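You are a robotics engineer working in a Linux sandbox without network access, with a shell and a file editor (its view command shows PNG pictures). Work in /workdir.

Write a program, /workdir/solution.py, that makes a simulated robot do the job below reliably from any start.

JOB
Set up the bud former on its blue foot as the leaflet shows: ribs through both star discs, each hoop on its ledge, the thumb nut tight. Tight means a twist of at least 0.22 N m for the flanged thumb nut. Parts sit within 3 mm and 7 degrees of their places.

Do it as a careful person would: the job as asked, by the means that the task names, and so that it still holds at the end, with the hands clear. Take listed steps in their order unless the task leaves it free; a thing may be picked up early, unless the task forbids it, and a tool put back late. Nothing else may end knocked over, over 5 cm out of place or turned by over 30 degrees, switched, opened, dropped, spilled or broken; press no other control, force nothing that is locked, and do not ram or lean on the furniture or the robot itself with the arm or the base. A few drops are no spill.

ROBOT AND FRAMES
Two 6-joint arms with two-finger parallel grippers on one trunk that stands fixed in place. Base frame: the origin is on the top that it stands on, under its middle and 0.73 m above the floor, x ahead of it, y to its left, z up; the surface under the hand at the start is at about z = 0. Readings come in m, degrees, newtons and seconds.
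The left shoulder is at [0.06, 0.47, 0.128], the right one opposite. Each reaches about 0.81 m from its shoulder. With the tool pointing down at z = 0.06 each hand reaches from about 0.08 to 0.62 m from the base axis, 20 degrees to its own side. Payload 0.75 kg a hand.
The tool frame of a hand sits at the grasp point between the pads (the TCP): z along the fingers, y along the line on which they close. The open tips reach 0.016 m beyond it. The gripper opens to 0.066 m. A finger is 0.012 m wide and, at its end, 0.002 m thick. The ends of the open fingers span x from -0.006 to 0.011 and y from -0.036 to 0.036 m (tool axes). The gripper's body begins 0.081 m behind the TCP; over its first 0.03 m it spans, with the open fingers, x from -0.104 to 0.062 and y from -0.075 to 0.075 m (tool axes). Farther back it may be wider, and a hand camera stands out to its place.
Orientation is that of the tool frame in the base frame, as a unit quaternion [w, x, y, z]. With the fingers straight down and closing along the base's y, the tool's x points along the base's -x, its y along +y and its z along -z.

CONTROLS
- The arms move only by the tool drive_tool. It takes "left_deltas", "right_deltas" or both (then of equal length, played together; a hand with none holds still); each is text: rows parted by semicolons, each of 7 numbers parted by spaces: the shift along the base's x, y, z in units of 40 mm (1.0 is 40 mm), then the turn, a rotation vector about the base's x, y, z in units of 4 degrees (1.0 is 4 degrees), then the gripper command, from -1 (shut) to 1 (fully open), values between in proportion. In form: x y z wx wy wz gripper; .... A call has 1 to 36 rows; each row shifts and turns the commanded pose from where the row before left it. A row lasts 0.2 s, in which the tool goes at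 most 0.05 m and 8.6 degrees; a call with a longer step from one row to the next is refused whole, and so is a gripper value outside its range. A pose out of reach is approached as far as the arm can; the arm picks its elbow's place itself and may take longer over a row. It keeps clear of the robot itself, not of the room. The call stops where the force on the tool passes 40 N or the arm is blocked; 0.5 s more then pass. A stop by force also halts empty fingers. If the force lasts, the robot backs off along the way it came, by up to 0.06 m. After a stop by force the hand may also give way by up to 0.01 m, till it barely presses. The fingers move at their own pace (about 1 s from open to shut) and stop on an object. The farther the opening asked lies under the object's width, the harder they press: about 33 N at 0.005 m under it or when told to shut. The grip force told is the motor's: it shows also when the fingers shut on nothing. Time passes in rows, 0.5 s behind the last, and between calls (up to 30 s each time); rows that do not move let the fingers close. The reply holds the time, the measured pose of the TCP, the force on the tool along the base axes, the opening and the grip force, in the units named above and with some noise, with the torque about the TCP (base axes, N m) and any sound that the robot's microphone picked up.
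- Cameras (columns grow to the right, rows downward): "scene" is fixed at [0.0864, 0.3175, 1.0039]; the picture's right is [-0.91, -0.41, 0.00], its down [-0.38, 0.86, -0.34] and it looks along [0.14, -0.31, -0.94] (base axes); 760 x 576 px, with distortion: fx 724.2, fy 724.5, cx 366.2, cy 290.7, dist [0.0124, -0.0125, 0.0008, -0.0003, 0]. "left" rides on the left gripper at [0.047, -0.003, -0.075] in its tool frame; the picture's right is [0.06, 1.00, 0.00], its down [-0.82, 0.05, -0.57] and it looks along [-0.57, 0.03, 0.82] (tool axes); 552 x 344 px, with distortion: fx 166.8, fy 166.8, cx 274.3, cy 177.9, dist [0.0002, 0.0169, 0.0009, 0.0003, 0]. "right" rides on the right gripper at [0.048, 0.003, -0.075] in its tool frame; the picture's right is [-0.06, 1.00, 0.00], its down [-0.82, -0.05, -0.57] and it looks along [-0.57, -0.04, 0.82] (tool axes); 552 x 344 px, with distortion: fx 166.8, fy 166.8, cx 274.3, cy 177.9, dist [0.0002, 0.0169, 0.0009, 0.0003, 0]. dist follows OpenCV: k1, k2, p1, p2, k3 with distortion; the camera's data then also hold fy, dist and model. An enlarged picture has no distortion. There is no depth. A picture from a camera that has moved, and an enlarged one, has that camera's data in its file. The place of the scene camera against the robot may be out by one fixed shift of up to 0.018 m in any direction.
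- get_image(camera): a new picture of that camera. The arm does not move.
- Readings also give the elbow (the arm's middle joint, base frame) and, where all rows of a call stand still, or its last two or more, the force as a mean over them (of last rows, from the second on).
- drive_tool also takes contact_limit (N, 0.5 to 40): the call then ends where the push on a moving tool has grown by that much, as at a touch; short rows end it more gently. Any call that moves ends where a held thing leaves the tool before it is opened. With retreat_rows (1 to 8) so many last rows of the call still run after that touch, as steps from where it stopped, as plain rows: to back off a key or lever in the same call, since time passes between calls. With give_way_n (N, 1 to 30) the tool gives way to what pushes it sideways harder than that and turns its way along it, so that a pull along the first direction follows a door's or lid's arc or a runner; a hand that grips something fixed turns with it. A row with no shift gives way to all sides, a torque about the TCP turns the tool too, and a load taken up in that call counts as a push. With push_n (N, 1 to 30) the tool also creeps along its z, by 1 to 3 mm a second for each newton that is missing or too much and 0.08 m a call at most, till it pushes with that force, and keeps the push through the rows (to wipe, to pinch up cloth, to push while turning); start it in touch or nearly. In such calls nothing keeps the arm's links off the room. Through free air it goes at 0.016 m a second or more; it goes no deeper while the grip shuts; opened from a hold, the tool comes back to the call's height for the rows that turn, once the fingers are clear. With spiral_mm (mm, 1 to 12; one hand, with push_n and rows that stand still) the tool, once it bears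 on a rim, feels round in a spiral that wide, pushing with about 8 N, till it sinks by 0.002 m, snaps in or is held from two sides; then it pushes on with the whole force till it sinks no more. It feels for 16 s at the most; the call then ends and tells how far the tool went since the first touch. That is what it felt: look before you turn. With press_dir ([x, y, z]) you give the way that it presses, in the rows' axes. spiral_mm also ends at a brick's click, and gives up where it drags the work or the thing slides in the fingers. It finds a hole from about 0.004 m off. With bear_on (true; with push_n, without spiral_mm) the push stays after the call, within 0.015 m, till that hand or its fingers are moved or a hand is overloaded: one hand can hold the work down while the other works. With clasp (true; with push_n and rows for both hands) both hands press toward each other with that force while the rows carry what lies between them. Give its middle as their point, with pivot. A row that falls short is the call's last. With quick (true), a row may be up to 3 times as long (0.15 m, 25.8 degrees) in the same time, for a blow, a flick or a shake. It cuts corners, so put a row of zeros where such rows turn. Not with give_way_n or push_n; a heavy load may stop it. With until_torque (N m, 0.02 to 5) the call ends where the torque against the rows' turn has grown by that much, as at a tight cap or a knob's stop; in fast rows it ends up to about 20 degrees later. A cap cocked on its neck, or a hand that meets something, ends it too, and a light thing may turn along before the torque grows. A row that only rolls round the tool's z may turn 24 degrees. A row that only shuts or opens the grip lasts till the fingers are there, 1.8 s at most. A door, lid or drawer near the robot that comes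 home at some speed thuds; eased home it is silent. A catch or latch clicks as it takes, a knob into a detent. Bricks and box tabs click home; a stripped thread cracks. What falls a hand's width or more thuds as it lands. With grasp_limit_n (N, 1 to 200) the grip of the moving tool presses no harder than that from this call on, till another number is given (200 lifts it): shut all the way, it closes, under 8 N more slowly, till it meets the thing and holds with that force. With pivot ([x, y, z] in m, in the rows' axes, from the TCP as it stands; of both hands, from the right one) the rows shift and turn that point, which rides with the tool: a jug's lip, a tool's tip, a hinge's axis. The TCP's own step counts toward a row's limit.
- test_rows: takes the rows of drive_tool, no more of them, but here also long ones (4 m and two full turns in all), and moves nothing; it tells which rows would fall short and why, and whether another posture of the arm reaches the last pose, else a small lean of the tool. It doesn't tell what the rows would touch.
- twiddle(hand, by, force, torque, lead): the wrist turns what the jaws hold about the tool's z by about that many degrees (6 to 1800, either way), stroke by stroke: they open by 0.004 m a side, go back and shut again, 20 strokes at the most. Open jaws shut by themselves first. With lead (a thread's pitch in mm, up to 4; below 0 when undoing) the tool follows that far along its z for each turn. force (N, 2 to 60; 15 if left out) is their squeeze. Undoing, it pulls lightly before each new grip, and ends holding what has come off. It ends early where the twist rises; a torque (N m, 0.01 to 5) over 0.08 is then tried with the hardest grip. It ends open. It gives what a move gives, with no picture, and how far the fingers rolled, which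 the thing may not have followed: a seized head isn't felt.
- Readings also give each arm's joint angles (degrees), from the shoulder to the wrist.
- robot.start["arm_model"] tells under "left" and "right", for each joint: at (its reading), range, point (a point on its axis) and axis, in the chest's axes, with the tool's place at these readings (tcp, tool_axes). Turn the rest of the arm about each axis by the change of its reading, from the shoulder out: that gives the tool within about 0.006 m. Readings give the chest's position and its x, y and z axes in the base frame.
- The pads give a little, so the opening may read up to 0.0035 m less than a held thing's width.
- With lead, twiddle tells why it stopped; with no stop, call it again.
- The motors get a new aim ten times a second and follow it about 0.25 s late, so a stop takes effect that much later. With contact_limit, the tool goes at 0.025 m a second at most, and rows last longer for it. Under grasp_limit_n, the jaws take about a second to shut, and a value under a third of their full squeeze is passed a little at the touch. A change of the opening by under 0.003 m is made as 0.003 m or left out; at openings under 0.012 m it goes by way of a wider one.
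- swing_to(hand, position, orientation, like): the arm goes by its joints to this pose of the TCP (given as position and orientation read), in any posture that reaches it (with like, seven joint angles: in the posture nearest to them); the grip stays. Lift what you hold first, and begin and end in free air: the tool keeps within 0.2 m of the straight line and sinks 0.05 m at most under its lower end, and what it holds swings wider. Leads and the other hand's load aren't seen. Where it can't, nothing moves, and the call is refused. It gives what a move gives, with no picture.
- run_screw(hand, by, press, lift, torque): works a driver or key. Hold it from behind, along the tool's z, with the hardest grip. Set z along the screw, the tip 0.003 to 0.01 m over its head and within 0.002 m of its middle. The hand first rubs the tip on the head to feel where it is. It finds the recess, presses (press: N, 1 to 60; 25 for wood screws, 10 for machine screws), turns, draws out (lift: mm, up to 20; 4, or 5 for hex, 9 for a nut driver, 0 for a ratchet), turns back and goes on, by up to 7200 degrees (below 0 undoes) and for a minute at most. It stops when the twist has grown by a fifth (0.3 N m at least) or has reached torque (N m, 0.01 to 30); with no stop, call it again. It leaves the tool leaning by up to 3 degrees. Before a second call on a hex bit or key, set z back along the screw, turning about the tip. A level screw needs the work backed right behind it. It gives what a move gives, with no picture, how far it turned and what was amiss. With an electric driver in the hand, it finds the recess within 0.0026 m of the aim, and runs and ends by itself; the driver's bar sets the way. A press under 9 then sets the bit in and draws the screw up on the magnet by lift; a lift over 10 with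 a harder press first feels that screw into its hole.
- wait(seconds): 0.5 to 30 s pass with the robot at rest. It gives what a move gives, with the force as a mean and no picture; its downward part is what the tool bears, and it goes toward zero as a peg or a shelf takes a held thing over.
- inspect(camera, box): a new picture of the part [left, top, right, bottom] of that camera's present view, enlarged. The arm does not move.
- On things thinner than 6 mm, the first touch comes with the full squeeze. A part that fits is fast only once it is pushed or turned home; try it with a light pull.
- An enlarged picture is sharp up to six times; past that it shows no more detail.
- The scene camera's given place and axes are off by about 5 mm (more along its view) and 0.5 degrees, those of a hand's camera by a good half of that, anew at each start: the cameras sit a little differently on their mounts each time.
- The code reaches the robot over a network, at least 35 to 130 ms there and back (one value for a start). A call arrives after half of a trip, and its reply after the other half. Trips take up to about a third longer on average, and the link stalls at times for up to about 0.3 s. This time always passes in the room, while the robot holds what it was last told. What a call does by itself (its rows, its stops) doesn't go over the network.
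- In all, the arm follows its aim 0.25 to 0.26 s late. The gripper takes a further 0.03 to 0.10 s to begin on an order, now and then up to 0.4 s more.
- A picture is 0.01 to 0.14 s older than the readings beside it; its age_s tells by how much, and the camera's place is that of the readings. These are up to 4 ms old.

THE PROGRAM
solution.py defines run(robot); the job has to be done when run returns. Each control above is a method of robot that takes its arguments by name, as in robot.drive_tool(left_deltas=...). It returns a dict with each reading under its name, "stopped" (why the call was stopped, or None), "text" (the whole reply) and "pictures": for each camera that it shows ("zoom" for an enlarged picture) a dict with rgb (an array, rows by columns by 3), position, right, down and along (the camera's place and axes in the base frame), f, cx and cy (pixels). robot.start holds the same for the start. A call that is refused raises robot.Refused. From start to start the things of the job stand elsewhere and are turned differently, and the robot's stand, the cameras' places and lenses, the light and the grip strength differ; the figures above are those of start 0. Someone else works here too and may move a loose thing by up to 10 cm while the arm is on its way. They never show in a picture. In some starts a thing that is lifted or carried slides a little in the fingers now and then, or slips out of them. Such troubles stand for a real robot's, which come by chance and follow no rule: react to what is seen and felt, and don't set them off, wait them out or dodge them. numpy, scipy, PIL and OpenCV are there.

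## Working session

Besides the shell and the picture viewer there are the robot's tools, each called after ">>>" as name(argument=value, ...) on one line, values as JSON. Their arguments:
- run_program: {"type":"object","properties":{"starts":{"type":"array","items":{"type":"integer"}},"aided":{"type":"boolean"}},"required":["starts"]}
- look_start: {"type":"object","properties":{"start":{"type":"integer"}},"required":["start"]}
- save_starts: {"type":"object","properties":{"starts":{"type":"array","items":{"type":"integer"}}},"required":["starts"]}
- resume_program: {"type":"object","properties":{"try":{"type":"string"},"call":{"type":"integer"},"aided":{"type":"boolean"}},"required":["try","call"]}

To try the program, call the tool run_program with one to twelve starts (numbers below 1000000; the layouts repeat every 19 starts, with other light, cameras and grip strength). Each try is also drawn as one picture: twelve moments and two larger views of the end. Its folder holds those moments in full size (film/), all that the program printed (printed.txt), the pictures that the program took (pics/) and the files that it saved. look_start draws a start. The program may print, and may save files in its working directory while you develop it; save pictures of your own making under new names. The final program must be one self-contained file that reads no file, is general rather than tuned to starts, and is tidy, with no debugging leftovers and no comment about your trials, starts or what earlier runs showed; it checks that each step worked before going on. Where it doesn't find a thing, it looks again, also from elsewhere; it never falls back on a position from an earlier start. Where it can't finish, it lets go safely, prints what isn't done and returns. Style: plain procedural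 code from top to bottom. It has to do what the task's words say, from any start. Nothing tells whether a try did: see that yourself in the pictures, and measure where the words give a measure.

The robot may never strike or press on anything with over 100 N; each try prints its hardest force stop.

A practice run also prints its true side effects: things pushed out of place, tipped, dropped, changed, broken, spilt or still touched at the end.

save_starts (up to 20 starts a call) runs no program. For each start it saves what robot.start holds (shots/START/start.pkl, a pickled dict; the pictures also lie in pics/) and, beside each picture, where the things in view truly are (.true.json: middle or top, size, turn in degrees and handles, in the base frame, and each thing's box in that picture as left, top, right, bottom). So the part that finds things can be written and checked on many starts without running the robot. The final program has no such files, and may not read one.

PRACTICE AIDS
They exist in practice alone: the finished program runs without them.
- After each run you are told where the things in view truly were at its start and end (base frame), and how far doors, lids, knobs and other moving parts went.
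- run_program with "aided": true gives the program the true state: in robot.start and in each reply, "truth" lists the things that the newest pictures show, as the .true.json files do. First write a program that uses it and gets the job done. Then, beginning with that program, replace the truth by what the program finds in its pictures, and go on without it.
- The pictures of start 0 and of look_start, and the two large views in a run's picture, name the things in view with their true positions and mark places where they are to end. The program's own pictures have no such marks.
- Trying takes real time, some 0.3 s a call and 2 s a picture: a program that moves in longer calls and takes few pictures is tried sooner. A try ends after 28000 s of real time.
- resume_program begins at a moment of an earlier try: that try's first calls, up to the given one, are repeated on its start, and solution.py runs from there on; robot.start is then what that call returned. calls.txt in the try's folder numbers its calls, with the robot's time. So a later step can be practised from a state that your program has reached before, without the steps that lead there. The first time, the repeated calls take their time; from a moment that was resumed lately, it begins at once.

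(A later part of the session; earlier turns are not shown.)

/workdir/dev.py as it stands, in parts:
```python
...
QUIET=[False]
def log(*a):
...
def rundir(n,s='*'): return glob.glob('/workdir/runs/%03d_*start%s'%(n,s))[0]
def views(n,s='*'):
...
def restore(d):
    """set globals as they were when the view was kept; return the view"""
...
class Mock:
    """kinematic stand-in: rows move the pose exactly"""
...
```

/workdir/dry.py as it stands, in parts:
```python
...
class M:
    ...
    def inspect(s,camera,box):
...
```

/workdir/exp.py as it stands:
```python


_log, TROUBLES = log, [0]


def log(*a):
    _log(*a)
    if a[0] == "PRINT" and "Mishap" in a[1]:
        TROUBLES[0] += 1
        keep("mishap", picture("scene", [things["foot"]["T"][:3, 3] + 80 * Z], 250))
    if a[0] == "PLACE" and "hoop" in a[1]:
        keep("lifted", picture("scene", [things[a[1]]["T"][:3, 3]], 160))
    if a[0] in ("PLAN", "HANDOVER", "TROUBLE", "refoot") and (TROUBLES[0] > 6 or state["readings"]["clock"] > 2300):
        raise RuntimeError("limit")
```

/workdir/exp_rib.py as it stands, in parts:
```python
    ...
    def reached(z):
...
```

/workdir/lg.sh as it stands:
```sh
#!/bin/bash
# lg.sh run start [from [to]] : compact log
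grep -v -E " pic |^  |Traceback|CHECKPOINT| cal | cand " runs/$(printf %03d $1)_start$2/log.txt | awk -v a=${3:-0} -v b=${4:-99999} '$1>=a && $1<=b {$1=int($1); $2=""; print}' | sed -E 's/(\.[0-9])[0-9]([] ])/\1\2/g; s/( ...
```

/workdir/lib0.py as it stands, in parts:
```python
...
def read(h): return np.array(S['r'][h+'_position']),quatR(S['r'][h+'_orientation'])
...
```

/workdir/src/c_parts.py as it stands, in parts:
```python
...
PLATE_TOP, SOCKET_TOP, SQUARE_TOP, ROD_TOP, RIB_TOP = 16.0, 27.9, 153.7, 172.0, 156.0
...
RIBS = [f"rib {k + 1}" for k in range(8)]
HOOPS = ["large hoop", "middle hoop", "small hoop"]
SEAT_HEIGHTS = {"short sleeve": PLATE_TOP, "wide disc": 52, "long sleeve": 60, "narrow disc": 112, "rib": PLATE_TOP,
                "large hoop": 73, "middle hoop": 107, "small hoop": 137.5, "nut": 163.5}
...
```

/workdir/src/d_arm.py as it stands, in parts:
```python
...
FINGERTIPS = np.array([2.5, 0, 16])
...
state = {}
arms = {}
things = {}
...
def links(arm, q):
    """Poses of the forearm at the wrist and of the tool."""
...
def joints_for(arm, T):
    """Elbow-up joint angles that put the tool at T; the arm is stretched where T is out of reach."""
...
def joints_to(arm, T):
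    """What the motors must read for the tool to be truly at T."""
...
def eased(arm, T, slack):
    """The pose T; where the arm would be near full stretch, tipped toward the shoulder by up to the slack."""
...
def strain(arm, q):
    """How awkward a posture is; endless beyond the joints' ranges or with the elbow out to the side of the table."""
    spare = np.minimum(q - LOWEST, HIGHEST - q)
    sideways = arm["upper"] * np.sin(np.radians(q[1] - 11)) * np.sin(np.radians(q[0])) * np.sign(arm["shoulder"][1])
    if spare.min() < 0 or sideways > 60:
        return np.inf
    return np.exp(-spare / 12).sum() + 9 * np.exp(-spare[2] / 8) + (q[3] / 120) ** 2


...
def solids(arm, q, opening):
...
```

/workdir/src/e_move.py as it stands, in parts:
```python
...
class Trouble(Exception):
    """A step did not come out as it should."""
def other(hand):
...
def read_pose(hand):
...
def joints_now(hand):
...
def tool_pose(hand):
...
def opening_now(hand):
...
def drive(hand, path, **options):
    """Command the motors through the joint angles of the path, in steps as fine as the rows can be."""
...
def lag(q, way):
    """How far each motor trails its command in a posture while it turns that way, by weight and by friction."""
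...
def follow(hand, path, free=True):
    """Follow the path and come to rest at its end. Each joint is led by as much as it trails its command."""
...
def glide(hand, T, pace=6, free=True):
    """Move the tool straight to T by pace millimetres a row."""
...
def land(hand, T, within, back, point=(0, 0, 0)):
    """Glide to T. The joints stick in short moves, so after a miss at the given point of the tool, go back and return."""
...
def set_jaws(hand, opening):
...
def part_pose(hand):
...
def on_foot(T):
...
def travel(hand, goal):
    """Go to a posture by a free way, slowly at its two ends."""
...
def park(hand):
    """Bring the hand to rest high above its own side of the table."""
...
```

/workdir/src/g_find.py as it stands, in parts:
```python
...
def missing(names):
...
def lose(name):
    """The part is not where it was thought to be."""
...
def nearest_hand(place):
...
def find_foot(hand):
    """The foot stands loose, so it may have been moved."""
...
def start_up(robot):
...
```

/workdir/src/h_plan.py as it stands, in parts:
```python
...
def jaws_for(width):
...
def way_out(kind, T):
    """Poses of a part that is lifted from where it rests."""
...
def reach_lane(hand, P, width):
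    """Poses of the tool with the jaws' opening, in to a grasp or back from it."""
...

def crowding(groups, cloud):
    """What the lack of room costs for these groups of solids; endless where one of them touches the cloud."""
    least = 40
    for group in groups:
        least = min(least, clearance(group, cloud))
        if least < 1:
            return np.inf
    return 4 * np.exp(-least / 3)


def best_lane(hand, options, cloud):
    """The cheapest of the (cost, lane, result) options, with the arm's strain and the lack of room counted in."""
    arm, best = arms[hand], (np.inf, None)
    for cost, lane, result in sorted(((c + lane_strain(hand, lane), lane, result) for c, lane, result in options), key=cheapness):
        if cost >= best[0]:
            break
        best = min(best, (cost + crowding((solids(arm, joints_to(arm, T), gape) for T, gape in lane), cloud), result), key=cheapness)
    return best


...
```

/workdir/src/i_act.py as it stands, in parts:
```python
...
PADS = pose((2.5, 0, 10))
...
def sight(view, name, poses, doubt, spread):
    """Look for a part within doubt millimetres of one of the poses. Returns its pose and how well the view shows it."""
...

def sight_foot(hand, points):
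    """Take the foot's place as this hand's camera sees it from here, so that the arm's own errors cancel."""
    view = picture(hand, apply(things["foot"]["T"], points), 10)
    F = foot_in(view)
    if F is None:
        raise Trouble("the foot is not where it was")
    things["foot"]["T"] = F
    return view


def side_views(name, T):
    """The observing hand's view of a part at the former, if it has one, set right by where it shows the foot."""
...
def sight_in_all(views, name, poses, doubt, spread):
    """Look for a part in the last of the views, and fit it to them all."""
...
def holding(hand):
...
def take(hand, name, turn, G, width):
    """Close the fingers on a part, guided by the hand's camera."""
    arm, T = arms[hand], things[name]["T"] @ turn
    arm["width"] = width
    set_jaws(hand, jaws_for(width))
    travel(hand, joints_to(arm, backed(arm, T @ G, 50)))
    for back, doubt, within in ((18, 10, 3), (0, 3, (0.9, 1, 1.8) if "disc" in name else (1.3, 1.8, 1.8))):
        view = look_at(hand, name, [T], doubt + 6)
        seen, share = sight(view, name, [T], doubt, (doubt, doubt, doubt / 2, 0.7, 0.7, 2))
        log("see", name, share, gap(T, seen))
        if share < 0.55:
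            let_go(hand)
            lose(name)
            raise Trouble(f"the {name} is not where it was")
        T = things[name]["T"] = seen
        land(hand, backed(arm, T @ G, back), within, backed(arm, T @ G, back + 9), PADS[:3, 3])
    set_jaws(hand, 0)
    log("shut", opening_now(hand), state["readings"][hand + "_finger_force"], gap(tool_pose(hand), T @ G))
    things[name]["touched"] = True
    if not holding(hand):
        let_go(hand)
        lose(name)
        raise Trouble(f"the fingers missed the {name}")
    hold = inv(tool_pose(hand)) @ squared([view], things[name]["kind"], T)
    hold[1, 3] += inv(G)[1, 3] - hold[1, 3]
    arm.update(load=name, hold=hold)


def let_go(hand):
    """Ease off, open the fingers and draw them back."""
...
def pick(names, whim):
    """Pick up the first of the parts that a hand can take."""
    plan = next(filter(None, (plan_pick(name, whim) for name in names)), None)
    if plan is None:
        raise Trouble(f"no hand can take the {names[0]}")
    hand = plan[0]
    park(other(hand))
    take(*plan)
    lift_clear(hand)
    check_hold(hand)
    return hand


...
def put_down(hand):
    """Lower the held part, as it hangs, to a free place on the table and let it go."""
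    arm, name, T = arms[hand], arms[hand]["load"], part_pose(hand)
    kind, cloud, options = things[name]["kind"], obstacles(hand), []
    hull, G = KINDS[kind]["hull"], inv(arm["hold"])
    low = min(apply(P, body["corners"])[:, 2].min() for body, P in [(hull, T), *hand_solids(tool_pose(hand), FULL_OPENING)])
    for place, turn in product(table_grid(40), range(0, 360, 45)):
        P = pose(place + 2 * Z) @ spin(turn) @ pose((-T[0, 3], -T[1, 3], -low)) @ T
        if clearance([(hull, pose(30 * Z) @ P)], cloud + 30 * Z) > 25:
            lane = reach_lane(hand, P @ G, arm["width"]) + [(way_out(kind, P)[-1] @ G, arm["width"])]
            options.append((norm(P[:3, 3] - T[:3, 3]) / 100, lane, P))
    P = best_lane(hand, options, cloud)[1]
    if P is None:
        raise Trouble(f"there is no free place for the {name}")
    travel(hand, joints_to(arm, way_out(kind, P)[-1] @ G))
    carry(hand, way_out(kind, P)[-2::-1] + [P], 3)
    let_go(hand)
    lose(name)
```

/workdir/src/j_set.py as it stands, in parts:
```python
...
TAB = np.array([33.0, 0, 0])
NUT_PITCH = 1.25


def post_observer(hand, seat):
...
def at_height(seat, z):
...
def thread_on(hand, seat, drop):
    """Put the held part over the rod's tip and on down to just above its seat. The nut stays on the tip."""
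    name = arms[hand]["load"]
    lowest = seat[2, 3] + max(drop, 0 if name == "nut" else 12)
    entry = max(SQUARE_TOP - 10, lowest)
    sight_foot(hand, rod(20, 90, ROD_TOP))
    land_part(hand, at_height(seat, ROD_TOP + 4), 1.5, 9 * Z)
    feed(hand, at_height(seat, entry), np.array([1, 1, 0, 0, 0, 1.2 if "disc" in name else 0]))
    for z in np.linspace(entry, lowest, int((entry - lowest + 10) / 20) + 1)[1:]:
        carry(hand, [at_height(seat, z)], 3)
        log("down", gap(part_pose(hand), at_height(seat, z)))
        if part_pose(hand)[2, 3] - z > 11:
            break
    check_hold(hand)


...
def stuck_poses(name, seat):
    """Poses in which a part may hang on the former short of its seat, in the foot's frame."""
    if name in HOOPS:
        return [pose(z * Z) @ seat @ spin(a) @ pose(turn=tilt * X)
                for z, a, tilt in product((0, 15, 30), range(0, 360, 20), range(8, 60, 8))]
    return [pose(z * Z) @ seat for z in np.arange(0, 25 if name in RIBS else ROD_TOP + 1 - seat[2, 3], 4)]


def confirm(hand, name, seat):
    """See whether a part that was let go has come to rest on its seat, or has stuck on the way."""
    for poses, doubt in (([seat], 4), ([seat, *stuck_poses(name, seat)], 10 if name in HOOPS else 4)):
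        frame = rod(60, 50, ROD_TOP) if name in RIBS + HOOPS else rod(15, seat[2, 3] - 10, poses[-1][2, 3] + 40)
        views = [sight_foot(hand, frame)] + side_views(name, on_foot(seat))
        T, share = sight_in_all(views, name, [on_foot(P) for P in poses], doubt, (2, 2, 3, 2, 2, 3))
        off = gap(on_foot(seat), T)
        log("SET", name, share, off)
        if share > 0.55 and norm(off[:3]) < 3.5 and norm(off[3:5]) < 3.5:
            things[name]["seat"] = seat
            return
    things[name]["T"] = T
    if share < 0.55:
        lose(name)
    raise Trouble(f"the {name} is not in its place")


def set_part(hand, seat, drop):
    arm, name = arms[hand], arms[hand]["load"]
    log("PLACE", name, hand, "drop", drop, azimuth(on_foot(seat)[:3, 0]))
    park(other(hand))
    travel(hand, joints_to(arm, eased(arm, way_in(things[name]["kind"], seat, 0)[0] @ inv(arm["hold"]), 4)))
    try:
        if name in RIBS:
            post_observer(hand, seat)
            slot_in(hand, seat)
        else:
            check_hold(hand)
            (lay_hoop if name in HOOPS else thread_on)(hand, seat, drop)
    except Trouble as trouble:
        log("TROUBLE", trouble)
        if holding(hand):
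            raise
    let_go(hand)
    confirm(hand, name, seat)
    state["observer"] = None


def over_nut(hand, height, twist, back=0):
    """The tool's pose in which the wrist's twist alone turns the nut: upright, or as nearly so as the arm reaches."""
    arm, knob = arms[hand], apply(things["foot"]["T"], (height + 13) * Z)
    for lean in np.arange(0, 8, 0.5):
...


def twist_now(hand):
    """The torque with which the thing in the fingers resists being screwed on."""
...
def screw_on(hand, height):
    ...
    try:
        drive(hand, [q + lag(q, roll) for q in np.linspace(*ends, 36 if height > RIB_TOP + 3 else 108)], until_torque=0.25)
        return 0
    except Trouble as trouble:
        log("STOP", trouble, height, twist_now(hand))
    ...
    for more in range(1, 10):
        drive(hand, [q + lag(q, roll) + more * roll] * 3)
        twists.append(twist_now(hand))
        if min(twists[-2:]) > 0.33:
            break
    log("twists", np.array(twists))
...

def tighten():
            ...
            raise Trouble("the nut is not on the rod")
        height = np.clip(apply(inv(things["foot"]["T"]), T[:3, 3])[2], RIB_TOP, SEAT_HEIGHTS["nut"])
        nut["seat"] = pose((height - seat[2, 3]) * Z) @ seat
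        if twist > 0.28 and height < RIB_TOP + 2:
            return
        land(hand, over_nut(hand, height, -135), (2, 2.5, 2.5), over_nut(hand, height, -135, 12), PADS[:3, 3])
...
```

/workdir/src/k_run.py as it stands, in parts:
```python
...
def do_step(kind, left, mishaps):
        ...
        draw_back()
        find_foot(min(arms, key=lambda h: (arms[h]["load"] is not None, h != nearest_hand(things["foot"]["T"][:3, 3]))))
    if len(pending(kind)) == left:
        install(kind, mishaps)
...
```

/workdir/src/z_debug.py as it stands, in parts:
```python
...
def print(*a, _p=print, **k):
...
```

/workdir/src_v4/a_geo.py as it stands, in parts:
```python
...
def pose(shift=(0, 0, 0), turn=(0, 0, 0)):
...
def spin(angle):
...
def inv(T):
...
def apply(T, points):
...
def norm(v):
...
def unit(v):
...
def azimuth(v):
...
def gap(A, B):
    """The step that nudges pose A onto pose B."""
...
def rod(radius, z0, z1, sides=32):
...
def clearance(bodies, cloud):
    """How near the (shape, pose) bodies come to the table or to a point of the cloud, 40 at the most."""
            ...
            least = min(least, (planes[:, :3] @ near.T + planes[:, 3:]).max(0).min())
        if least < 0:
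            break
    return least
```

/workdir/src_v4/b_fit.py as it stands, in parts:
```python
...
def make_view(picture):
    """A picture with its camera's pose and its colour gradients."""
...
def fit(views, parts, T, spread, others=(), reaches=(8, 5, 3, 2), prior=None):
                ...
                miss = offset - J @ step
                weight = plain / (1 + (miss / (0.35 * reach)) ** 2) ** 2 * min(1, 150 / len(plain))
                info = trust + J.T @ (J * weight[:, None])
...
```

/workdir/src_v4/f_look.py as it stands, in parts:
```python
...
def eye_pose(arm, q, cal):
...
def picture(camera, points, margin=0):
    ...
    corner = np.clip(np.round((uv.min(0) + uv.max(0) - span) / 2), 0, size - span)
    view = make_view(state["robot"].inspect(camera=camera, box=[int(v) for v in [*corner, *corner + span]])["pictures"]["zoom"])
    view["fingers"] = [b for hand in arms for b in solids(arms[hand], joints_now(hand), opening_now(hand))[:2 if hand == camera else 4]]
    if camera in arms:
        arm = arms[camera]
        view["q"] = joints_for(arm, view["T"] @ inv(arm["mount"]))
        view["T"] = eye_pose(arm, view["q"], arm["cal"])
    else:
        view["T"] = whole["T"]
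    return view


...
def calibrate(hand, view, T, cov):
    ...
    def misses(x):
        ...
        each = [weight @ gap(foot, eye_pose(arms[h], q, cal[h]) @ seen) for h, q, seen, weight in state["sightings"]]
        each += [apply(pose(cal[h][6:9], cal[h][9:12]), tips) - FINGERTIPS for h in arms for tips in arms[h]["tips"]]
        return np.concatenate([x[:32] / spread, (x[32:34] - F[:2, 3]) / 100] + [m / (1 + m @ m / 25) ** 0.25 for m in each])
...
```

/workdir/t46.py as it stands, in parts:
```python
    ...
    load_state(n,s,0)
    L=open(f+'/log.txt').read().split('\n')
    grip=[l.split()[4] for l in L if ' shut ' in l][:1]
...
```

```bash
cd /workdir && cat > t50.py <<'E'
from dev import *
QUIET[0]=True
for n,s in ((28,122),(28,121),(28,126),(27,13),(28,127),(28,114)):
  V=views(n,s); out={}
  for d in V[1:]:
    if 'q' not in d: continue
    arms.update(d['arms']); state['readings']=d['readings']
    h=min(arms,key=lambda h:norm(tool_pose(h)[:3,3]-d['T'][:3,3]))
    C=links(arms[h],d['q'])[1]; R=read_pose(h); e=C[:3,3]-R[:3,3]
    if norm(e)<5: out.setdefault(h,{})[round(d['readings']['clock'])]=(R,e)
  for h in out:
    D=list(out[h].values()); b=np.concatenate([e for R,e in D])
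    res=[]
    for A in ([R[:3,:3] for R,e in D],[np.c_[R[:3,:3],np.eye(3)] for R,e in D]):
        A=np.vstack(A); x=np.linalg.lstsq(A,b,rcond=None)[0]; res+=[x,round((b-A@x).std(),2)]
    print(s,h,len(D),*res)
E
python3 t50.py
```

```text
122 right 88 [ 1.08 -0.33 -0.26] 0.44 [ 1.1   0.02 -0.57  0.86 -0.13 -0.27] 0.16
122 left 81 [0.25 0.49 0.15] 0.54 [ 0.3   0.87 -0.51  0.32 -1.02 -0.55] 0.19
121 right 63 [-0.68  0.14 -0.22] 0.51 [-0.98 -0.32 -0.54 -1.14  0.14 -0.33] 0.15
121 left 105 [ 0.83 -1.07 -0.63] 0.65 [-0.14 -1.1  -0.63 -0.43  1.27 -0.58] 0.16
126 right 69 [ 0.68 -0.6  -0.25] 0.29 [ 0.57 -0.09 -0.4   0.6  -0.13 -0.29] 0.16
126 left 111 [ 0.1   0.63 -0.22] 0.44 [ 0.16  0.8  -0.68  0.09 -0.88 -0.42] 0.16
13 right 173 [ 0.99 -0.13  0.09] 0.35 [ 0.78  0.58 -0.26  0.68 -0.6  -0.37] 0.19
13 left 142 [-0.73  0.3  -0.17] 0.43 [-0.44  0.99 -0.67 -0.31 -1.07 -0.53] 0.16
127 right 99 [-0.32  0.28 -0.08] 0.29 [-0.5  -0.01 -0.27 -0.6  -0.01 -0.29] 0.17
127 left 100 [ 0.29 -0.95 -0.24] 0.47 [-0.43 -0.94 -0.22 -0.37  0.86 -0.46] 0.17
114 right 98 [ 0.93 -0.12  0.07] 0.39 [ 0.9   0.14 -0.37  0.75  0.2  -0.37] 0.18
114 left 89 [0.24 0.52 0.34] 0.48 [ 0.46  0.56 -0.34  0.53 -0.79 -0.48] 0.19
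```

```bash
cd /workdir && cp -r src src_v5 && cat > t51.py <<'E'
from dev import *
QUIET[0]=True
src=open('src/b_fit.py').read()
cases=[]
for n,s in ((27,0),(27,13),(28,126),(28,122),(28,127),(28,121)):
    V=views(n,s); L=[l for l in open(rundir(n,s)+'/log.txt')]
    for i,l in enumerate(L):
        if ' see rib' in l and not any(' see rib' in m for m in L[i-6:i] if 'land' not in m) :
            k=int(L[i-1].split()[3]); cases.append((n,s,V[k]))
start_up(Mock(0))
for count,sz,sh in ((150,5,10),(40,5,10),(40,1.5,3),(20,1.5,3)):
    exec(src.replace('150 / len',f'{count} / len'))
    P,H=[],[]
    for n,s,d in cases:
        v=restore(d); name=d['info']['name']; T=things[name]['T']; held=any(a['load']==name for a in arms.values())
        if held: T=part_pose([h for h in arms if arms[h]['load']][0])
        S,share=sight(v,name,[T],10,(sh,sh,sh,.7,.7,2) if held else (10,10,sz,.7,.7,2))
        g=gap(T,S); ray=unit(apply(T,(40,0,100))-v['T'][:3,3]); (H if held else P).append((g[:3]@ray,share))
    P,H=np.array(P),np.array(H)
    print(count,sz,sh,'pick',len(P),P[:,0].std().round(1),np.abs(P[:,0]).max().round(1),P[:,1].min().round(2),P[:,1].mean().round(2),'hand',np.round(H[:,0]).astype(int),H[:,1].min().round(2))
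E
python3 t51.py
```

```text
150 5 10 pick 34 3.8 12.4 0.35 0.85 hand [ -5   1   1  -3  -1 -16  -1   0 -12  -6  -1   3  -9   2  -2 -14 -10  -6  -1  -4  -8  -9   1 -10 -11   2  -2   1  -8   2  -2  -4   4   0   7   2   4   1   0   4   9] 0.74
40 5 10 pick 34 3.8 12.4 0.35 0.85 hand [ -5   1   1  -3  -1 -16  -1   0 -12  -6  -1   3  -9   2  -2 -14 -10  -6  -1  -4  -8  -9   1 -10 -11   2  -2   1  -8   2  -2  -4   4   0   7   2   4   1   0   4   9] 0.74
40 1.5 3 pick 34 2.4 7.2 0.35 0.84 hand [-4  1 -1 -3 -3  0  0  0 -1 -4 -2  0 -3  0 -2 -4 -1 -2  0 -1 -8 -2  1 -5 -3  2 -1  1 -3  0 -1 -2  2  0  4  0  1  1  0  4 -1] 0.72
20 1.5 3 pick 34 2.4 7.2 0.35 0.84 hand [-4  1 -1 -3 -3  0  0  0 -1 -4 -2  0 -3  0 -2 -4 -1 -2  0 -1 -8 -2  1 -5 -3  2 -1  1 -3  0 -1 -2  2  0  4  0  1  1  0  4 -1] 0.72
```

```bash
cd /workdir && sed -i "s/    exec(src.replace('150 \/ len',f'{count} \/ len'))/    import dev; exec(src.replace('150 \/ len',f'{count} \/ len'),dev.__dict__)/; s/((150,5,10),(40,5,10),(40,1.5,3),(20,1.5,3))/((150,1.5,2.5),(60,1.5,2.5),(25,1.5,2.5))/" t51.py && sed -i "s/,'hand',/,np.round(P[:,0]).astype(int),'hand',/" t51.py && python3 t51.py
```

```text
150 1.5 2.5 pick 34 2.4 7.2 0.35 0.84 [ 1 -1 -4 -7  5  2 -1 -1 -2 -2 -2 -2  0  0 -1  1 -1 -1  1  0  0 -1 -1  0  0 -2  4 -3  1 -2 -2 -5  4  2] hand [-1  1 -1 -1 -3  0  1  0  0 -4  0  0 -2  0 -2 -3 -3 -3  0 -1 -6 -1  0 -5 -2  2 -1  1 -2 -1 -1 -1  2  0  3 -1  1  1  0  4  0] 0.68
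60 1.5 2.5 pick 34 1.7 4.8 0.36 0.84 [ 1 -2 -4 -3 -1  1 -1  0 -3 -2 -2 -2  0  0 -1  1 -1 -1  1  1  0 -1 -1  0  0 -1 -2 -3  1 -1 -1 -5  3  2] hand [ 0  0 -1  0  0  0  0  0  0 -1  1  0 -1  1 -2 -1  0 -1 -1  0 -5  0  0 -1 -1  1  0  0  0 -1  0  1  0  0  2  0  1  1  0  0  0] 0.64
25 1.5 2.5 pick 34 2.1 7.1 0.35 0.84 [ 1 -2  1 -7 -1  1  5  0 -2 -2 -2 -2  0  0 -4  0 -1  0  1  2  0 -2 -1  0  0 -2 -2 -3  1  0  0 -4  3  2] hand [ 0  0  0  0  0  0  0  0  0 -1  0  0  0  0  0  0  0  0  0  0  0  0  0 -1  0  1  0  0  0  0  0  0  0  0  0  0  0  0  0  0  0] 0.48
```

```bash
cd /workdir && python3 - <<'E'
import re
def sub(f,a,b):
    s=open('src/'+f).read(); assert s.count(a)==1,(f,a,s.count(a)); open('src/'+f,'w').write(s.replace(a,b))
# camera pose from the readings
sub('f_look.py','''    view = make_view(state["robot"].inspect(camera=camera, box=[int(v) for v in [*corner, *corner + span]])["pictures"]["zoom"])
    view["fingers"] = [b for hand in arms for b in solids(arms[hand], joints_now(hand), opening_now(hand))[:2 if hand == camera else 4]]
    if camera in arms:
        arm = arms[camera]
        view["q"] = joints_for(arm, view["T"] @ inv(arm["mount"]))
        view["T"] = eye_pose(arm, view["q"], arm["cal"])
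    else:
        view["T"] = whole["T"]
    return view
''','''    state["readings"].update(state["robot"].inspect(camera=camera, box=[int(v) for v in [*corner, *corner + span]]))
    view = dict(make_view(state["readings"]["pictures"]["zoom"]), T=whole["T"])
    view["fingers"] = [b for hand in arms for b in solids(arms[hand], joints_now(hand), opening_now(hand))[:2 if hand == camera else 4]]
    if camera in arms:
        view.update(q=joints_now(camera), T=eye_pose(arms[camera], joints_now(camera), arms[camera]["cal"]))
    return view
''')
sub('f_look.py','''each += [apply(pose(cal[h][6:9], cal[h][9:12]), tips) - FINGERTIPS for''','''each += [2 * (apply(pose(cal[h][6:9], cal[h][9:12]), tips) - FINGERTIPS) for''')
# leniency while holding
sub('d_arm.py','''    if spare.min() < 0 or sideways > 60:''','''    if spare.min() < -2.5 * bool(arm["load"]) or sideways > 60 + 10 * bool(arm["load"]):''')
sub('h_plan.py','''def crowding(groups, cloud):
    """What the lack of room costs for these groups of solids; endless where one of them touches the cloud."""
    least = 40
    for group in groups:
        least = min(least, clearance(group, cloud))
        if least < 1:
''','''def crowding(groups, cloud, needed=1):
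    """What the lack of room costs for these groups of solids; endless where one of them touches the cloud."""
    least = 40
    for group in groups:
        least = min(least, clearance(group, cloud))
        if least < needed:
''')
sub('h_plan.py','''    """The cheapest of the (cost, lane, result) options, with the arm's strain and the lack of room counted in."""
    arm, best = arms[hand], (np.inf, None)
''','''    """The cheapest of the (cost, lane, result) options, with the arm's strain and the lack of room counted in.

    A part never sits in the fingers quite as planned, so a hand that already holds one makes do with less.
    """
    arm, best = arms[hand], (np.inf, None)
''')
sub('h_plan.py','''        best = min(best, (cost + crowding((solids(arm, joints_to(arm, T), gape) for T, gape in lane), cloud), result), key=cheapness)
''','''        groups = (solids(arm, joints_to(arm, T), gape) for T, gape in lane)
        best = min(best, (cost + crowding(groups, cloud, -1.5 if arm["load"] else 1), result), key=cheapness)
''')
sub('a_geo.py','''        if least < 0:
            break
''','''        if least < -2:
            break
''')
# priors in take
sub('i_act.py','''        seen, share = sight(view, name, [T], doubt, (doubt, doubt, doubt / 2, 0.7, 0.7, 2))
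''','''        sideways = 2.5 if arms[other(hand)]["load"] else doubt
        seen, share = sight(view, name, [T], doubt, (sideways, sideways, 2, 0.7, 0.7, 2))
''')
# confirm
s=open('src/j_set.py').read()
a=s.index('def confirm('); b=s.index('def set_part(')
s=s[:a]+'''def confirm(hand, name, seat):
    """Look for a part that was let go on the former: on its seat, or stuck on the way there."""
    thing = things[name]
    for poses, doubt in (([seat], 4), ([seat, *stuck_poses(name, seat)], 10 if name in HOOPS else 4)):
        frame = rod(60, 50, ROD_TOP) if name in RIBS + HOOPS else rod(15, seat[2, 3] - 10, poses[-1][2, 3] + 40)
        thing["T"] = on_foot(seat) if len(poses) == 1 else None
        views = [sight_foot(hand, frame, False)] + side_views(name, on_foot(seat))
        T, share = sight_in_all(views, name, [on_foot(P) for P in poses], doubt, (2, 2, 3, 2, 2, 3))
        off = gap(on_foot(seat), T)
        log("SET", name, share, off)
        if share > 0.55 and norm(np.r_[off[:2], max(off[2], 0)]) < 3.5 and norm(off[3:5]) < 3.5:
            thing["seat"] = seat
            return
    if share > 0.55:
        thing["T"] = T


'''+s[b:]
open('src/j_set.py','w').write(s)
sub('j_set.py','''    return [pose(z * Z) @ seat for z in np.arange(0, 25 if name in RIBS else ROD_TOP + 1 - seat[2, 3], 4)]''',
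'''    return [pose(z * Z) @ seat for z in np.arange(-8 * (name == "nut"), 25 if name in RIBS else ROD_TOP + 1 - seat[2, 3], 4)]''')
sub('j_set.py','''    park(other(hand))
    travel(hand, joints_to(arm, eased(arm, way_in''','''    state["last set"] = name, seat
    park(other(hand))
    travel(hand, joints_to(arm, eased(arm, way_in''')
sub('j_set.py','''    let_go(hand)
    confirm(hand, name, seat)
    state["observer"] = None
''','''    let_go(hand)
    lose(name)
    confirm(hand, name, seat)
    state["observer"] = None
    if things[name]["seat"] is None:
        raise Trouble(f"the {name} is not in its place")
''')
sub('i_act.py','''def sight_foot(hand, points):''','''def sight_foot(hand, points, needed=True):''')
sub('i_act.py','''    if F is None:
        raise Trouble("the foot is not where it was")
    things["foot"]["T"] = F
    return view
''','''    if F is not None:
        things["foot"]["T"] = F
    elif needed:
        raise Trouble("the foot is not where it was")
    return view
''')
sub('k_run.py','''        find_foot(min(arms, key=lambda h: (arms[h]["load"] is not None, h != nearest_hand(things["foot"]["T"][:3, 3]))))
''','''        hand = min(arms, key=lambda h: (arms[h]["load"] is not None, h != nearest_hand(things["foot"]["T"][:3, 3])))
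        find_foot(hand)
        if "last set" in state and missing(state["last set"][:1]):
            confirm(hand, *state["last set"])
''')
# nut
sub('j_set.py','''    lowest = seat[2, 3] + max(drop, 0 if name == "nut" else 12)''','''    lowest = seat[2, 3] + max(drop, 2 if name == "nut" else 12)''')
sub('j_set.py','''        drive(hand, [q + lag(q, roll) for q in np.linspace(*ends, 36 if height > RIB_TOP + 3 else 108)], until_torque=0.25)
        return 0
''','''        for rows in np.split(np.linspace(*ends, 108), 3):
            drive(hand, [q + lag(q, roll) for q in rows], until_torque=0.12)
            log("turned", twist_now(hand))
            if twist_now(hand) > 0.15:
                break
        else:
            return 0
''')
sub('j_set.py','''        drive(hand, [q + lag(q, roll) + more * roll] * 3)
        twists.append(twist_now(hand))
        if min(twists[-2:]) > 0.33:
''','''        drive(hand, [q + lag(q, roll) + more * roll] * 3)
        twists.append(twist_now(hand))
        if min(twists[-2:]) > 0.32:
''')
sub('j_set.py','''        height = np.clip(apply(inv(things["foot"]["T"]), T[:3, 3])[2], RIB_TOP, SEAT_HEIGHTS["nut"])
        nut["seat"] = pose((height - seat[2, 3]) * Z) @ seat
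        if twist > 0.28 and height < RIB_TOP + 2:
''','''        before, height = height, np.clip(apply(inv(things["foot"]["T"]), T[:3, 3])[2], RIB_TOP, SEAT_HEIGHTS["nut"])
        nut["seat"] = pose((height - seat[2, 3]) * Z) @ seat
        if twist > 0.28 and min(before, height) < RIB_TOP + 3:
''')
E
sed -n '/^def screw_on/,$p' src/j_set.py
```

```text
def screw_on(hand, height):
    """Turn the nut by three quarters of a turn, or till it bears and then a little more. Returns the twist reached."""
    arm, roll = arms[hand], np.eye(6)[5]
    ends = [joints_to(arm, over_nut(hand, height - NUT_PITCH * (twist + 135) / 360, twist)) for twist in (-135, 135)]
    try:
        for rows in np.split(np.linspace(*ends, 108), 3):
            drive(hand, [q + lag(q, roll) for q in rows], until_torque=0.12)
            log("turned", twist_now(hand))
            if twist_now(hand) > 0.15:
                break
        else:
            return 0
    except Trouble as trouble:
        log("STOP", trouble, height, twist_now(hand))
        if not holding(hand):
            raise
    q, twists = joints_now(hand), [0, 0]
    for more in range(1, 10):
        drive(hand, [q + lag(q, roll) + more * roll] * 3)
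        twists.append(twist_now(hand))
        if min(twists[-2:]) > 0.32:
            break
    log("twists", np.array(twists))
    return sorted(twists)[-2]


def tighten():
    """Screw the nut down stroke by stroke, till it lies on the ribs and holds a twist well over the one asked for."""
    nut, hand = things["nut"], nearest_hand(things["foot"]["T"][:3, 3])
    arm, height, twist = arms[hand], nut["seat"][2, 3], 0
    arm["width"] = 29
    park(other(hand))
    set_jaws(hand, jaws_for(29))
    travel(hand, joints_to(arm, over_nut(hand, height, -135, 28)))
    for _ in range(24):
        poses = [at_height(nut["seat"], z) @ spin(a) for z in np.arange(RIB_TOP, ROD_TOP, 3) for a in (0, 10, 20)]
        seat, nut["seat"] = nut["seat"], None
        T, share = sight(sight_foot(hand, rod(45, 110, 185)), "nut", poses, 3, (1, 1, 2, 1, 1, 5))
        log("NUT", share, gap(things["foot"]["T"], T))
        if share < 0.45:
            lose("nut")
            raise Trouble("the nut is not on the rod")
        before, height = height, np.clip(apply(inv(things["foot"]["T"]), T[:3, 3])[2], RIB_TOP, SEAT_HEIGHTS["nut"])
        nut["seat"] = pose((height - seat[2, 3]) * Z) @ seat
        if twist > 0.28 and min(before, height) < RIB_TOP + 3:
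            return
        land(hand, over_nut(hand, height, -135), (2, 2.5, 2.5), over_nut(hand, height, -135, 12), PADS[:3, 3])
        set_jaws(hand, 0)
        if not holding(hand):
            raise Trouble("the fingers missed the nut")
        twist = screw_on(hand, height)
        follow(hand, [joints_now(hand)] * 2, False)
        set_jaws(hand, jaws_for(29))
        follow(hand, list(np.linspace(joints_now(hand), joints_to(arm, over_nut(hand, height, -135)), 36)), False)
        glide(hand, over_nut(hand, height, -135, 20), 4, False)
    raise Trouble("the nut does not come tight")
```

```bash
cd /workdir && python3 - <<'E'
s=open('src/j_set.py').read()
a=s.index('def over_nut(')
s=s[:a]+'''def over_nut(hand, place, twist, back=0):
    """The tool's pose in which the wrist's twist alone turns the nut: upright, or as nearly so as the arm reaches."""
    arm, knob = arms[hand], place + 13 * Z
    for lean in np.arange(0, 8, 0.5):
        T = pose(knob) @ spin(azimuth(knob - arm["shoulder"])) @ pose(turn=(0, 180 - lean - back / 2, 0)) @ pose((0, 0, -10 - back))
        if joints_to(arm, T)[2] > 18:
            break
    return T @ spin(twist)


def twist_now(hand):
    """The torque with which the thing in the fingers resists being screwed on."""
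    return -np.array(state["readings"][hand + "_torque"]) @ tool_pose(hand)[:3, 2]


def wring(hand):
    """Turn the nut on degree by degree, since the fingers slip off it under twice the twist asked for. Returns the twist."""
    q, twists = joints_now(hand), [0, 0]
    for more in range(1, 10):
        drive(hand, [q + lag(q, ROLL) + more * ROLL] * 3)
        twists.append(twist_now(hand))
        if min(twists[-2:]) > 0.32:
            break
    log("twists", np.array(twists))
    return sorted(twists)[-2]


def screw_on(hand, place):
    """Turn the nut by three quarters of a turn, or till it bears and then a little more. Returns the twist reached."""
    end = joints_to(arms[hand], over_nut(hand, place - 0.75 * NUT_PITCH * Z, 135))
    for _ in range(30):
        path = np.linspace(joints_now(hand), end, int(abs(end[5] - joints_now(hand)[5]) / 2.6) + 1)
        if len(path) < 3:
            break
        try:
            drive(hand, [q + lag(q, ROLL) for q in path[1:37]], until_torque=0.12)
            log("turned", twist_now(hand), joints_now(hand) - path[:37][-1])
            if twist_now(hand) < 0.15:
                continue
        except Trouble as trouble:
            log("STOP", trouble, twist_now(hand))
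            if not holding(hand):
                raise
        twist = wring(hand)
        if twist > 0.2:
            return twist
    return 0


def tighten():
    """Screw the nut down stroke by stroke, till it lies on the ribs and holds a twist well over the one asked for."""
    nut, hand = things["nut"], nearest_hand(things["foot"]["T"][:3, 3])
    arm, height, twist = arms[hand], nut["seat"][2, 3], 0
    arm["width"] = 29
    park(other(hand))
    set_jaws(hand, jaws_for(29))
    travel(hand, joints_to(arm, over_nut(hand, on_foot(nut["seat"])[:3, 3], -135, 28)))
    for _ in range(24):
        seat, nut["seat"] = nut["seat"], None
        view = sight_foot(hand, rod(45, 110, 185), False)
        poses = [at_height(seat, z) @ spin(a) for z in np.arange(RIB_TOP, ROD_TOP, 3) for a in (0, 10, 20)]
        T, share = sight(view, "nut", poses, 3, (1, 1, 2, 1, 1, 5))
        log("NUT", share, gap(things["foot"]["T"], T))
        if share < 0.45:
            lose("nut")
            raise Trouble("the nut is not on the rod")
        before, height = height, np.clip(apply(inv(things["foot"]["T"]), T[:3, 3])[2], RIB_TOP, SEAT_HEIGHTS["nut"])
        nut["seat"] = pose((height - seat[2, 3]) * Z) @ seat
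        if twist > 0.28 and min(before, height) < RIB_TOP + 3:
            return
        place = np.r_[T[:2, 3], on_foot(nut["seat"])[2, 3]]
        land(hand, over_nut(hand, place, -135), (1.5, 2, 2.5), over_nut(hand, place, -135, 12), PADS[:3, 3])
        set_jaws(hand, 0)
        if not holding(hand):
            raise Trouble("the fingers missed the nut")
        twist = screw_on(hand, place)
        follow(hand, [joints_now(hand)] * 2, False)
        set_jaws(hand, jaws_for(29))
        follow(hand, list(np.linspace(joints_now(hand), joints_to(arm, over_nut(hand, place, -135)), 36)), False)
        glide(hand, over_nut(hand, place, -135, 20), 4, False)
    raise Trouble("the nut does not come tight")
'''
s=s.replace('NUT_PITCH = 1.25\n','NUT_PITCH = 1.25\nROLL = np.eye(6)[5]\n')
open('src/j_set.py','w').write(s)
E
grep -n "pads\|2.5, 0" src/c_parts.py src/i_act.py | head
```

```text
src/c_parts.py:47:    return pose(point, (side, 0, 0)) @ pose(turn=(0, 180 - lean, 0)) @ spin(flip) @ pose((-2.5, 0, -depth))
src/i_act.py:5:PADS = pose((2.5, 0, 10))
src/i_act.py:68:    """Measure how the part sits in the fingers. It may have slid, or swung about the pads."""
src/i_act.py:69:    arm, name, before, pads = arms[hand], arms[hand]["load"], part_pose(hand), tool_pose(hand) @ PADS
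src/i_act.py:74:    axes = np.kron(np.eye(2), pads[:3, :3])
src/i_act.py:75:    axes[:3, 3:] = np.radians(np.cross(pads[:3, :3].T, before[:3, 3] - pads[:3, 3])).T
src/i_act.py:79:        poses = [pads @ pose(turn=a * Y) @ inv(pads) @ before for a in range(-swing, swing + 1, 3)]
src/i_act.py:83:        log("hold", swing, share, gap(SAME, inv(pads) @ T @ inv(before) @ pads), opening_now(hand))
```

```bash
cd /workdir && grep -E "PRINT|TROUBLE" runs/0{19,2}*/log.txt | grep -E "left the tool|slipped|not where|make out" | sed -E 's/: stopped in row.*the held/ held/; s/; the commanded.*//' | cut -c6-150; ./lg.sh 28 121 992 2600 | grep -E "PLAN|PLACE|HANDOVER|PRINT|shut" | head -24
```

```text
027_start0/log.txt:1234.1 2711 PRINT Mishap: the rib 8 is not where it was
027_start0/log.txt:1340.0 2864 PRINT Mishap: the rib 8 is not where it was
027_start0/log.txt:1438.7 3021 PRINT Mishap: the rib 8 is not where it was
027_start12/log.txt: 398.4  770 PRINT Mishap: the left hand was stopped held thing left the tool
027_start12/log.txt: 449.0  846 PRINT Mishap: the narrow disc is not where it was
027_start12/log.txt: 510.6  940 PRINT Mishap: the narrow disc is not where it was
027_start13/log.txt:1394.3 2866 PRINT Mishap: the large hoop is not where it was
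027_start13/log.txt:1440.9 3041 PRINT Mishap: the large hoop is not where it was
027_start2/log.txt:1320.0 2905 PRINT Mishap: the small hoop is not where it was
027_start2/log.txt:1750.4 4138 PRINT Mishap: the right hand was stopped held thing left the tool
027_start8/log.txt: 704.0 1595 PRINT Mishap: the rib 8 is not where it was
028_start121/log.txt: 562.6  806 PRINT Mishap: the left hand was stopped held thing left the tool
028_start124/log.txt: 191.5  296 PRINT Mishap: the short sleeve is not where it was
028_start124/log.txt: 332.9  473 PRINT Mishap: the foot is not where it was
028_start124/log.txt: 355.0  499 PRINT Mishap: the wide disc is not where it was
028_start126/log.txt:1666.4 3380 PRINT Mishap: the left hand was stopped held thing left the tool
028_start126/log.txt:1735.9 3514 PRINT Mishap: the left hand was stopped held thing left the tool
028_start126/log.txt:1803.7 3666 PRINT Mishap: the left hand was stopped held thing left the tool
028_start130/log.txt: 320.3  459 PRINT Mishap: the foot is not where it was
028_start130/log.txt: 351.8  488 PRINT Mishap: the wide disc is not where it was
028_start132/log.txt: 298.3  444 PRINT Mishap: the foot is not where it was
028_start132/log.txt: 323.9  474 PRINT Mishap: the wide disc is not where it was
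1011 shut 4.8 32.0 [-0.6 0.0 -0.6 -0.1 -0.0 -0.0]
1023 HANDOVER rib 8 right 5.1 [238.7 52.9 215.8]
1048 shut 5.3 31.9 [-0.4 -0.2 1.7 -0.2 0.0 -0.0]
1061 HANDOVER rib 8 left 31.1 [191.6 73.7 195.2]
1081 shut 4.8 32.3 [-0.4 -0.5 1.0 -0.1 0.0 -0.1]
1094 HANDOVER rib 8 right 5.1 [191.7 98.9 243.3]
1114 shut 5.0 31.8 [-0.8 1.1 1.5 -0.1 0.1 -0.0]
1128 PRINT Mishap: no hand can set the rib
1308 PLAN rib 6 5.9 ('left', 6, 50, array([24.48, 0. , 133.0]))
1349 shut 5.0 31.6 [-0.0 -0.0 0.0 -0.1 -0.0 0.0]
1351 HANDOVER rib 6 left 32.3 [401.1 137.4 211.9]
1385 shut 4.8 31.7 [-0.1 0.5 0.2 0.2 -0.1 0.1]
1397 HANDOVER rib 6 right 5.2 [217.9 -6.4 223.4]
1418 shut 5.3 32.2 [-1.1 -0.1 1.0 -0.5 0.0 -0.3]
1430 HANDOVER rib 6 left 31.7 [293.7 49.1 213.8]
1451 shut 4.8 31.9 [-0.0 -0.4 1.5 0.2 -0.2 -0.0]
1464 HANDOVER rib 6 right 5.2 [208.5 67.4 242.3]
1483 shut 5.0 32.0 [-0.2 0.1 0.1 0.0 0.1 -0.2]
1496 PRINT Mishap: no hand can set the rib
1502 PRINT ^^^^^^^^^^^^^^^^^^^^^^^^^^^^^^^^^^^^^^^
```

```bash
cd /workdir && python3 - <<'E'
def sub(f,a,b):
    s=open('src/'+f).read(); assert s.count(a)==1,(f,a,s.count(a)); open('src/'+f,'w').write(s.replace(a,b))
sub('i_act.py','''    """Lower the held part, as it hangs, to a free place on the table and let it go."""''','''    """Lower the held part, as it hangs, to a place on the table with room for it to tip over, and let it go."""''')
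sub('i_act.py','''        if clearance([(hull, pose(30 * Z) @ P)], cloud + 30 * Z) > 25:
            lane = reach_lane(hand, P @ G, arm["width"]) + [(way_out(kind, P)[-1] @ G, arm["width"])]
            options.append((norm(P[:3, 3] - T[:3, 3]) / 100, lane, P))
''','''        space = norm(cloud[::5] - place).min()
        if space > 60 and clearance([(hull, pose(30 * Z) @ P)], cloud + 30 * Z) > 25:
            lane = reach_lane(hand, P @ G, arm["width"]) + [(way_out(kind, P)[-1] @ G, arm["width"])]
            options.append((norm(place - T[:3, 3]) / 100 + max(150 - space, 0) / 8, lane, P))
''')
sub('i_act.py','''        P = pose(place + 2 * Z) @ spin(turn) @ pose((-T[0, 3], -T[1, 3], -low)) @ T
''','''        P = pose(place + 2 * Z) @ spin(turn) @ pose(-np.r_[apply(T, hull["middle"])[:2], low]) @ T
''')
E
./build.sh exp.py && (time python3 dry.py runs/028_start121/state_$(ls runs/028_start121 | grep -o 'state_[0-9]*' | cut -d_ -f2 | sort -n | head -1).pkl) 2>&1 | tail -45
```

```text
The bud former is set up and its nut is tight.
 236.6    2 PLAN short sleeve 3.24 ('left', 24, 60, array([-5.68,  0.  , 31.17]))
 259.2    3 PLACE short sleeve left drop 8 0.46
 299.0    4 PLAN wide disc 1.37 ('left', np.float64(54.39370088025665), 30, array([ -0.  , -43.39,  13.16]))
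 322.2    5 PLACE wide disc left drop 0 -89.54
 358.0    8 PLAN long sleeve 1.01 ('left', 24, 30, array([-1.83,  0.  , 49.18]))
 381.0    9 PLACE long sleeve left drop 0 -89.54
 416.0   10 PLAN narrow disc 0.81 ('left', np.float64(41.61235893242431), 20, array([ -0.  , -30.37,  15.63]))
 433.2   10 PLACE narrow disc left drop 0 -179.54
 457.8   11 PLAN rib 8 5.17 ('left', 6, 50, array([ 24.48,   0.  , 133.06]))
 473.6   11 PLACE rib 8 left drop 0 0.46
 515.4   14 PLAN rib 7 4.37 ('right', 6, 60, array([63.18,  0.  , 69.83]))
 543.2   15 PLACE rib 7 right drop 0 -44.54
 585.2   17 PLAN rib 6 4.37 ('left', 6, 20, array([60.09,  0.  , 74.66]))
 608.6   18 PLACE rib 6 left drop 0 45.46
 650.2   20 PLAN rib 5 2.88 ('left', 6, 10, array([52.85,  0.  , 91.44]))
 674.4   20 PLACE rib 5 left drop 0 90.46
 719.2   23 PLAN rib 4 4.63 ('right', 6, 50, array([ 32.52,  -0.  , 133.06]))
 746.4   23 PLACE rib 4 right drop 0 -89.54
 787.4   25 PLAN rib 3 2.83 ('left', 6, 20, array([49.39, -0.  , 92.37]))
 810.4   25 PLACE rib 3 left drop 0 135.46
 853.2   27 PLAN rib 2 2.64 ('right', 6, 30, array([50.83, -0.  , 92.18]))
 879.4   28 PLACE rib 2 right drop 0 -134.54
 923.2   29 PLAN rib 1 0.79 ('right', 6, 20, array([55.39, -0.  , 76.37]))
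 948.6   30 PLACE rib 1 right drop 0 -179.54
 990.8   38 PLAN large hoop 1.95 ('right', 4, 15, array([ 2.5 , 72.48, 11.11]))
1019.8   38 PLACE large hoop right drop 8 157.96
1049.0   47 PLAN middle hoop 2.64 ('right', 4, 24, array([ 2.5 , 61.18, 10.51]))
1075.4   48 PLACE middle hoop right drop 0 112.96
1103.4   63 PLAN small hoop 3.62 ('right', 4, 24, array([ 2.5 , 45.18, 10.51]))
1128.0   64 PLACE small hoop right drop 0 157.96
1156.2   65 PLAN nut 2.61 ('right', 29, 10, array([ 4.06,  1.09, 22.41]))
1171.8   65 PLACE nut right drop 0 -179.54
1326.8   66 PRINT The bud former is set up and its nut is tight.
1326.8   66 END


real	1m7.562s
user	1m9.259s
sys	0m0.138s
```

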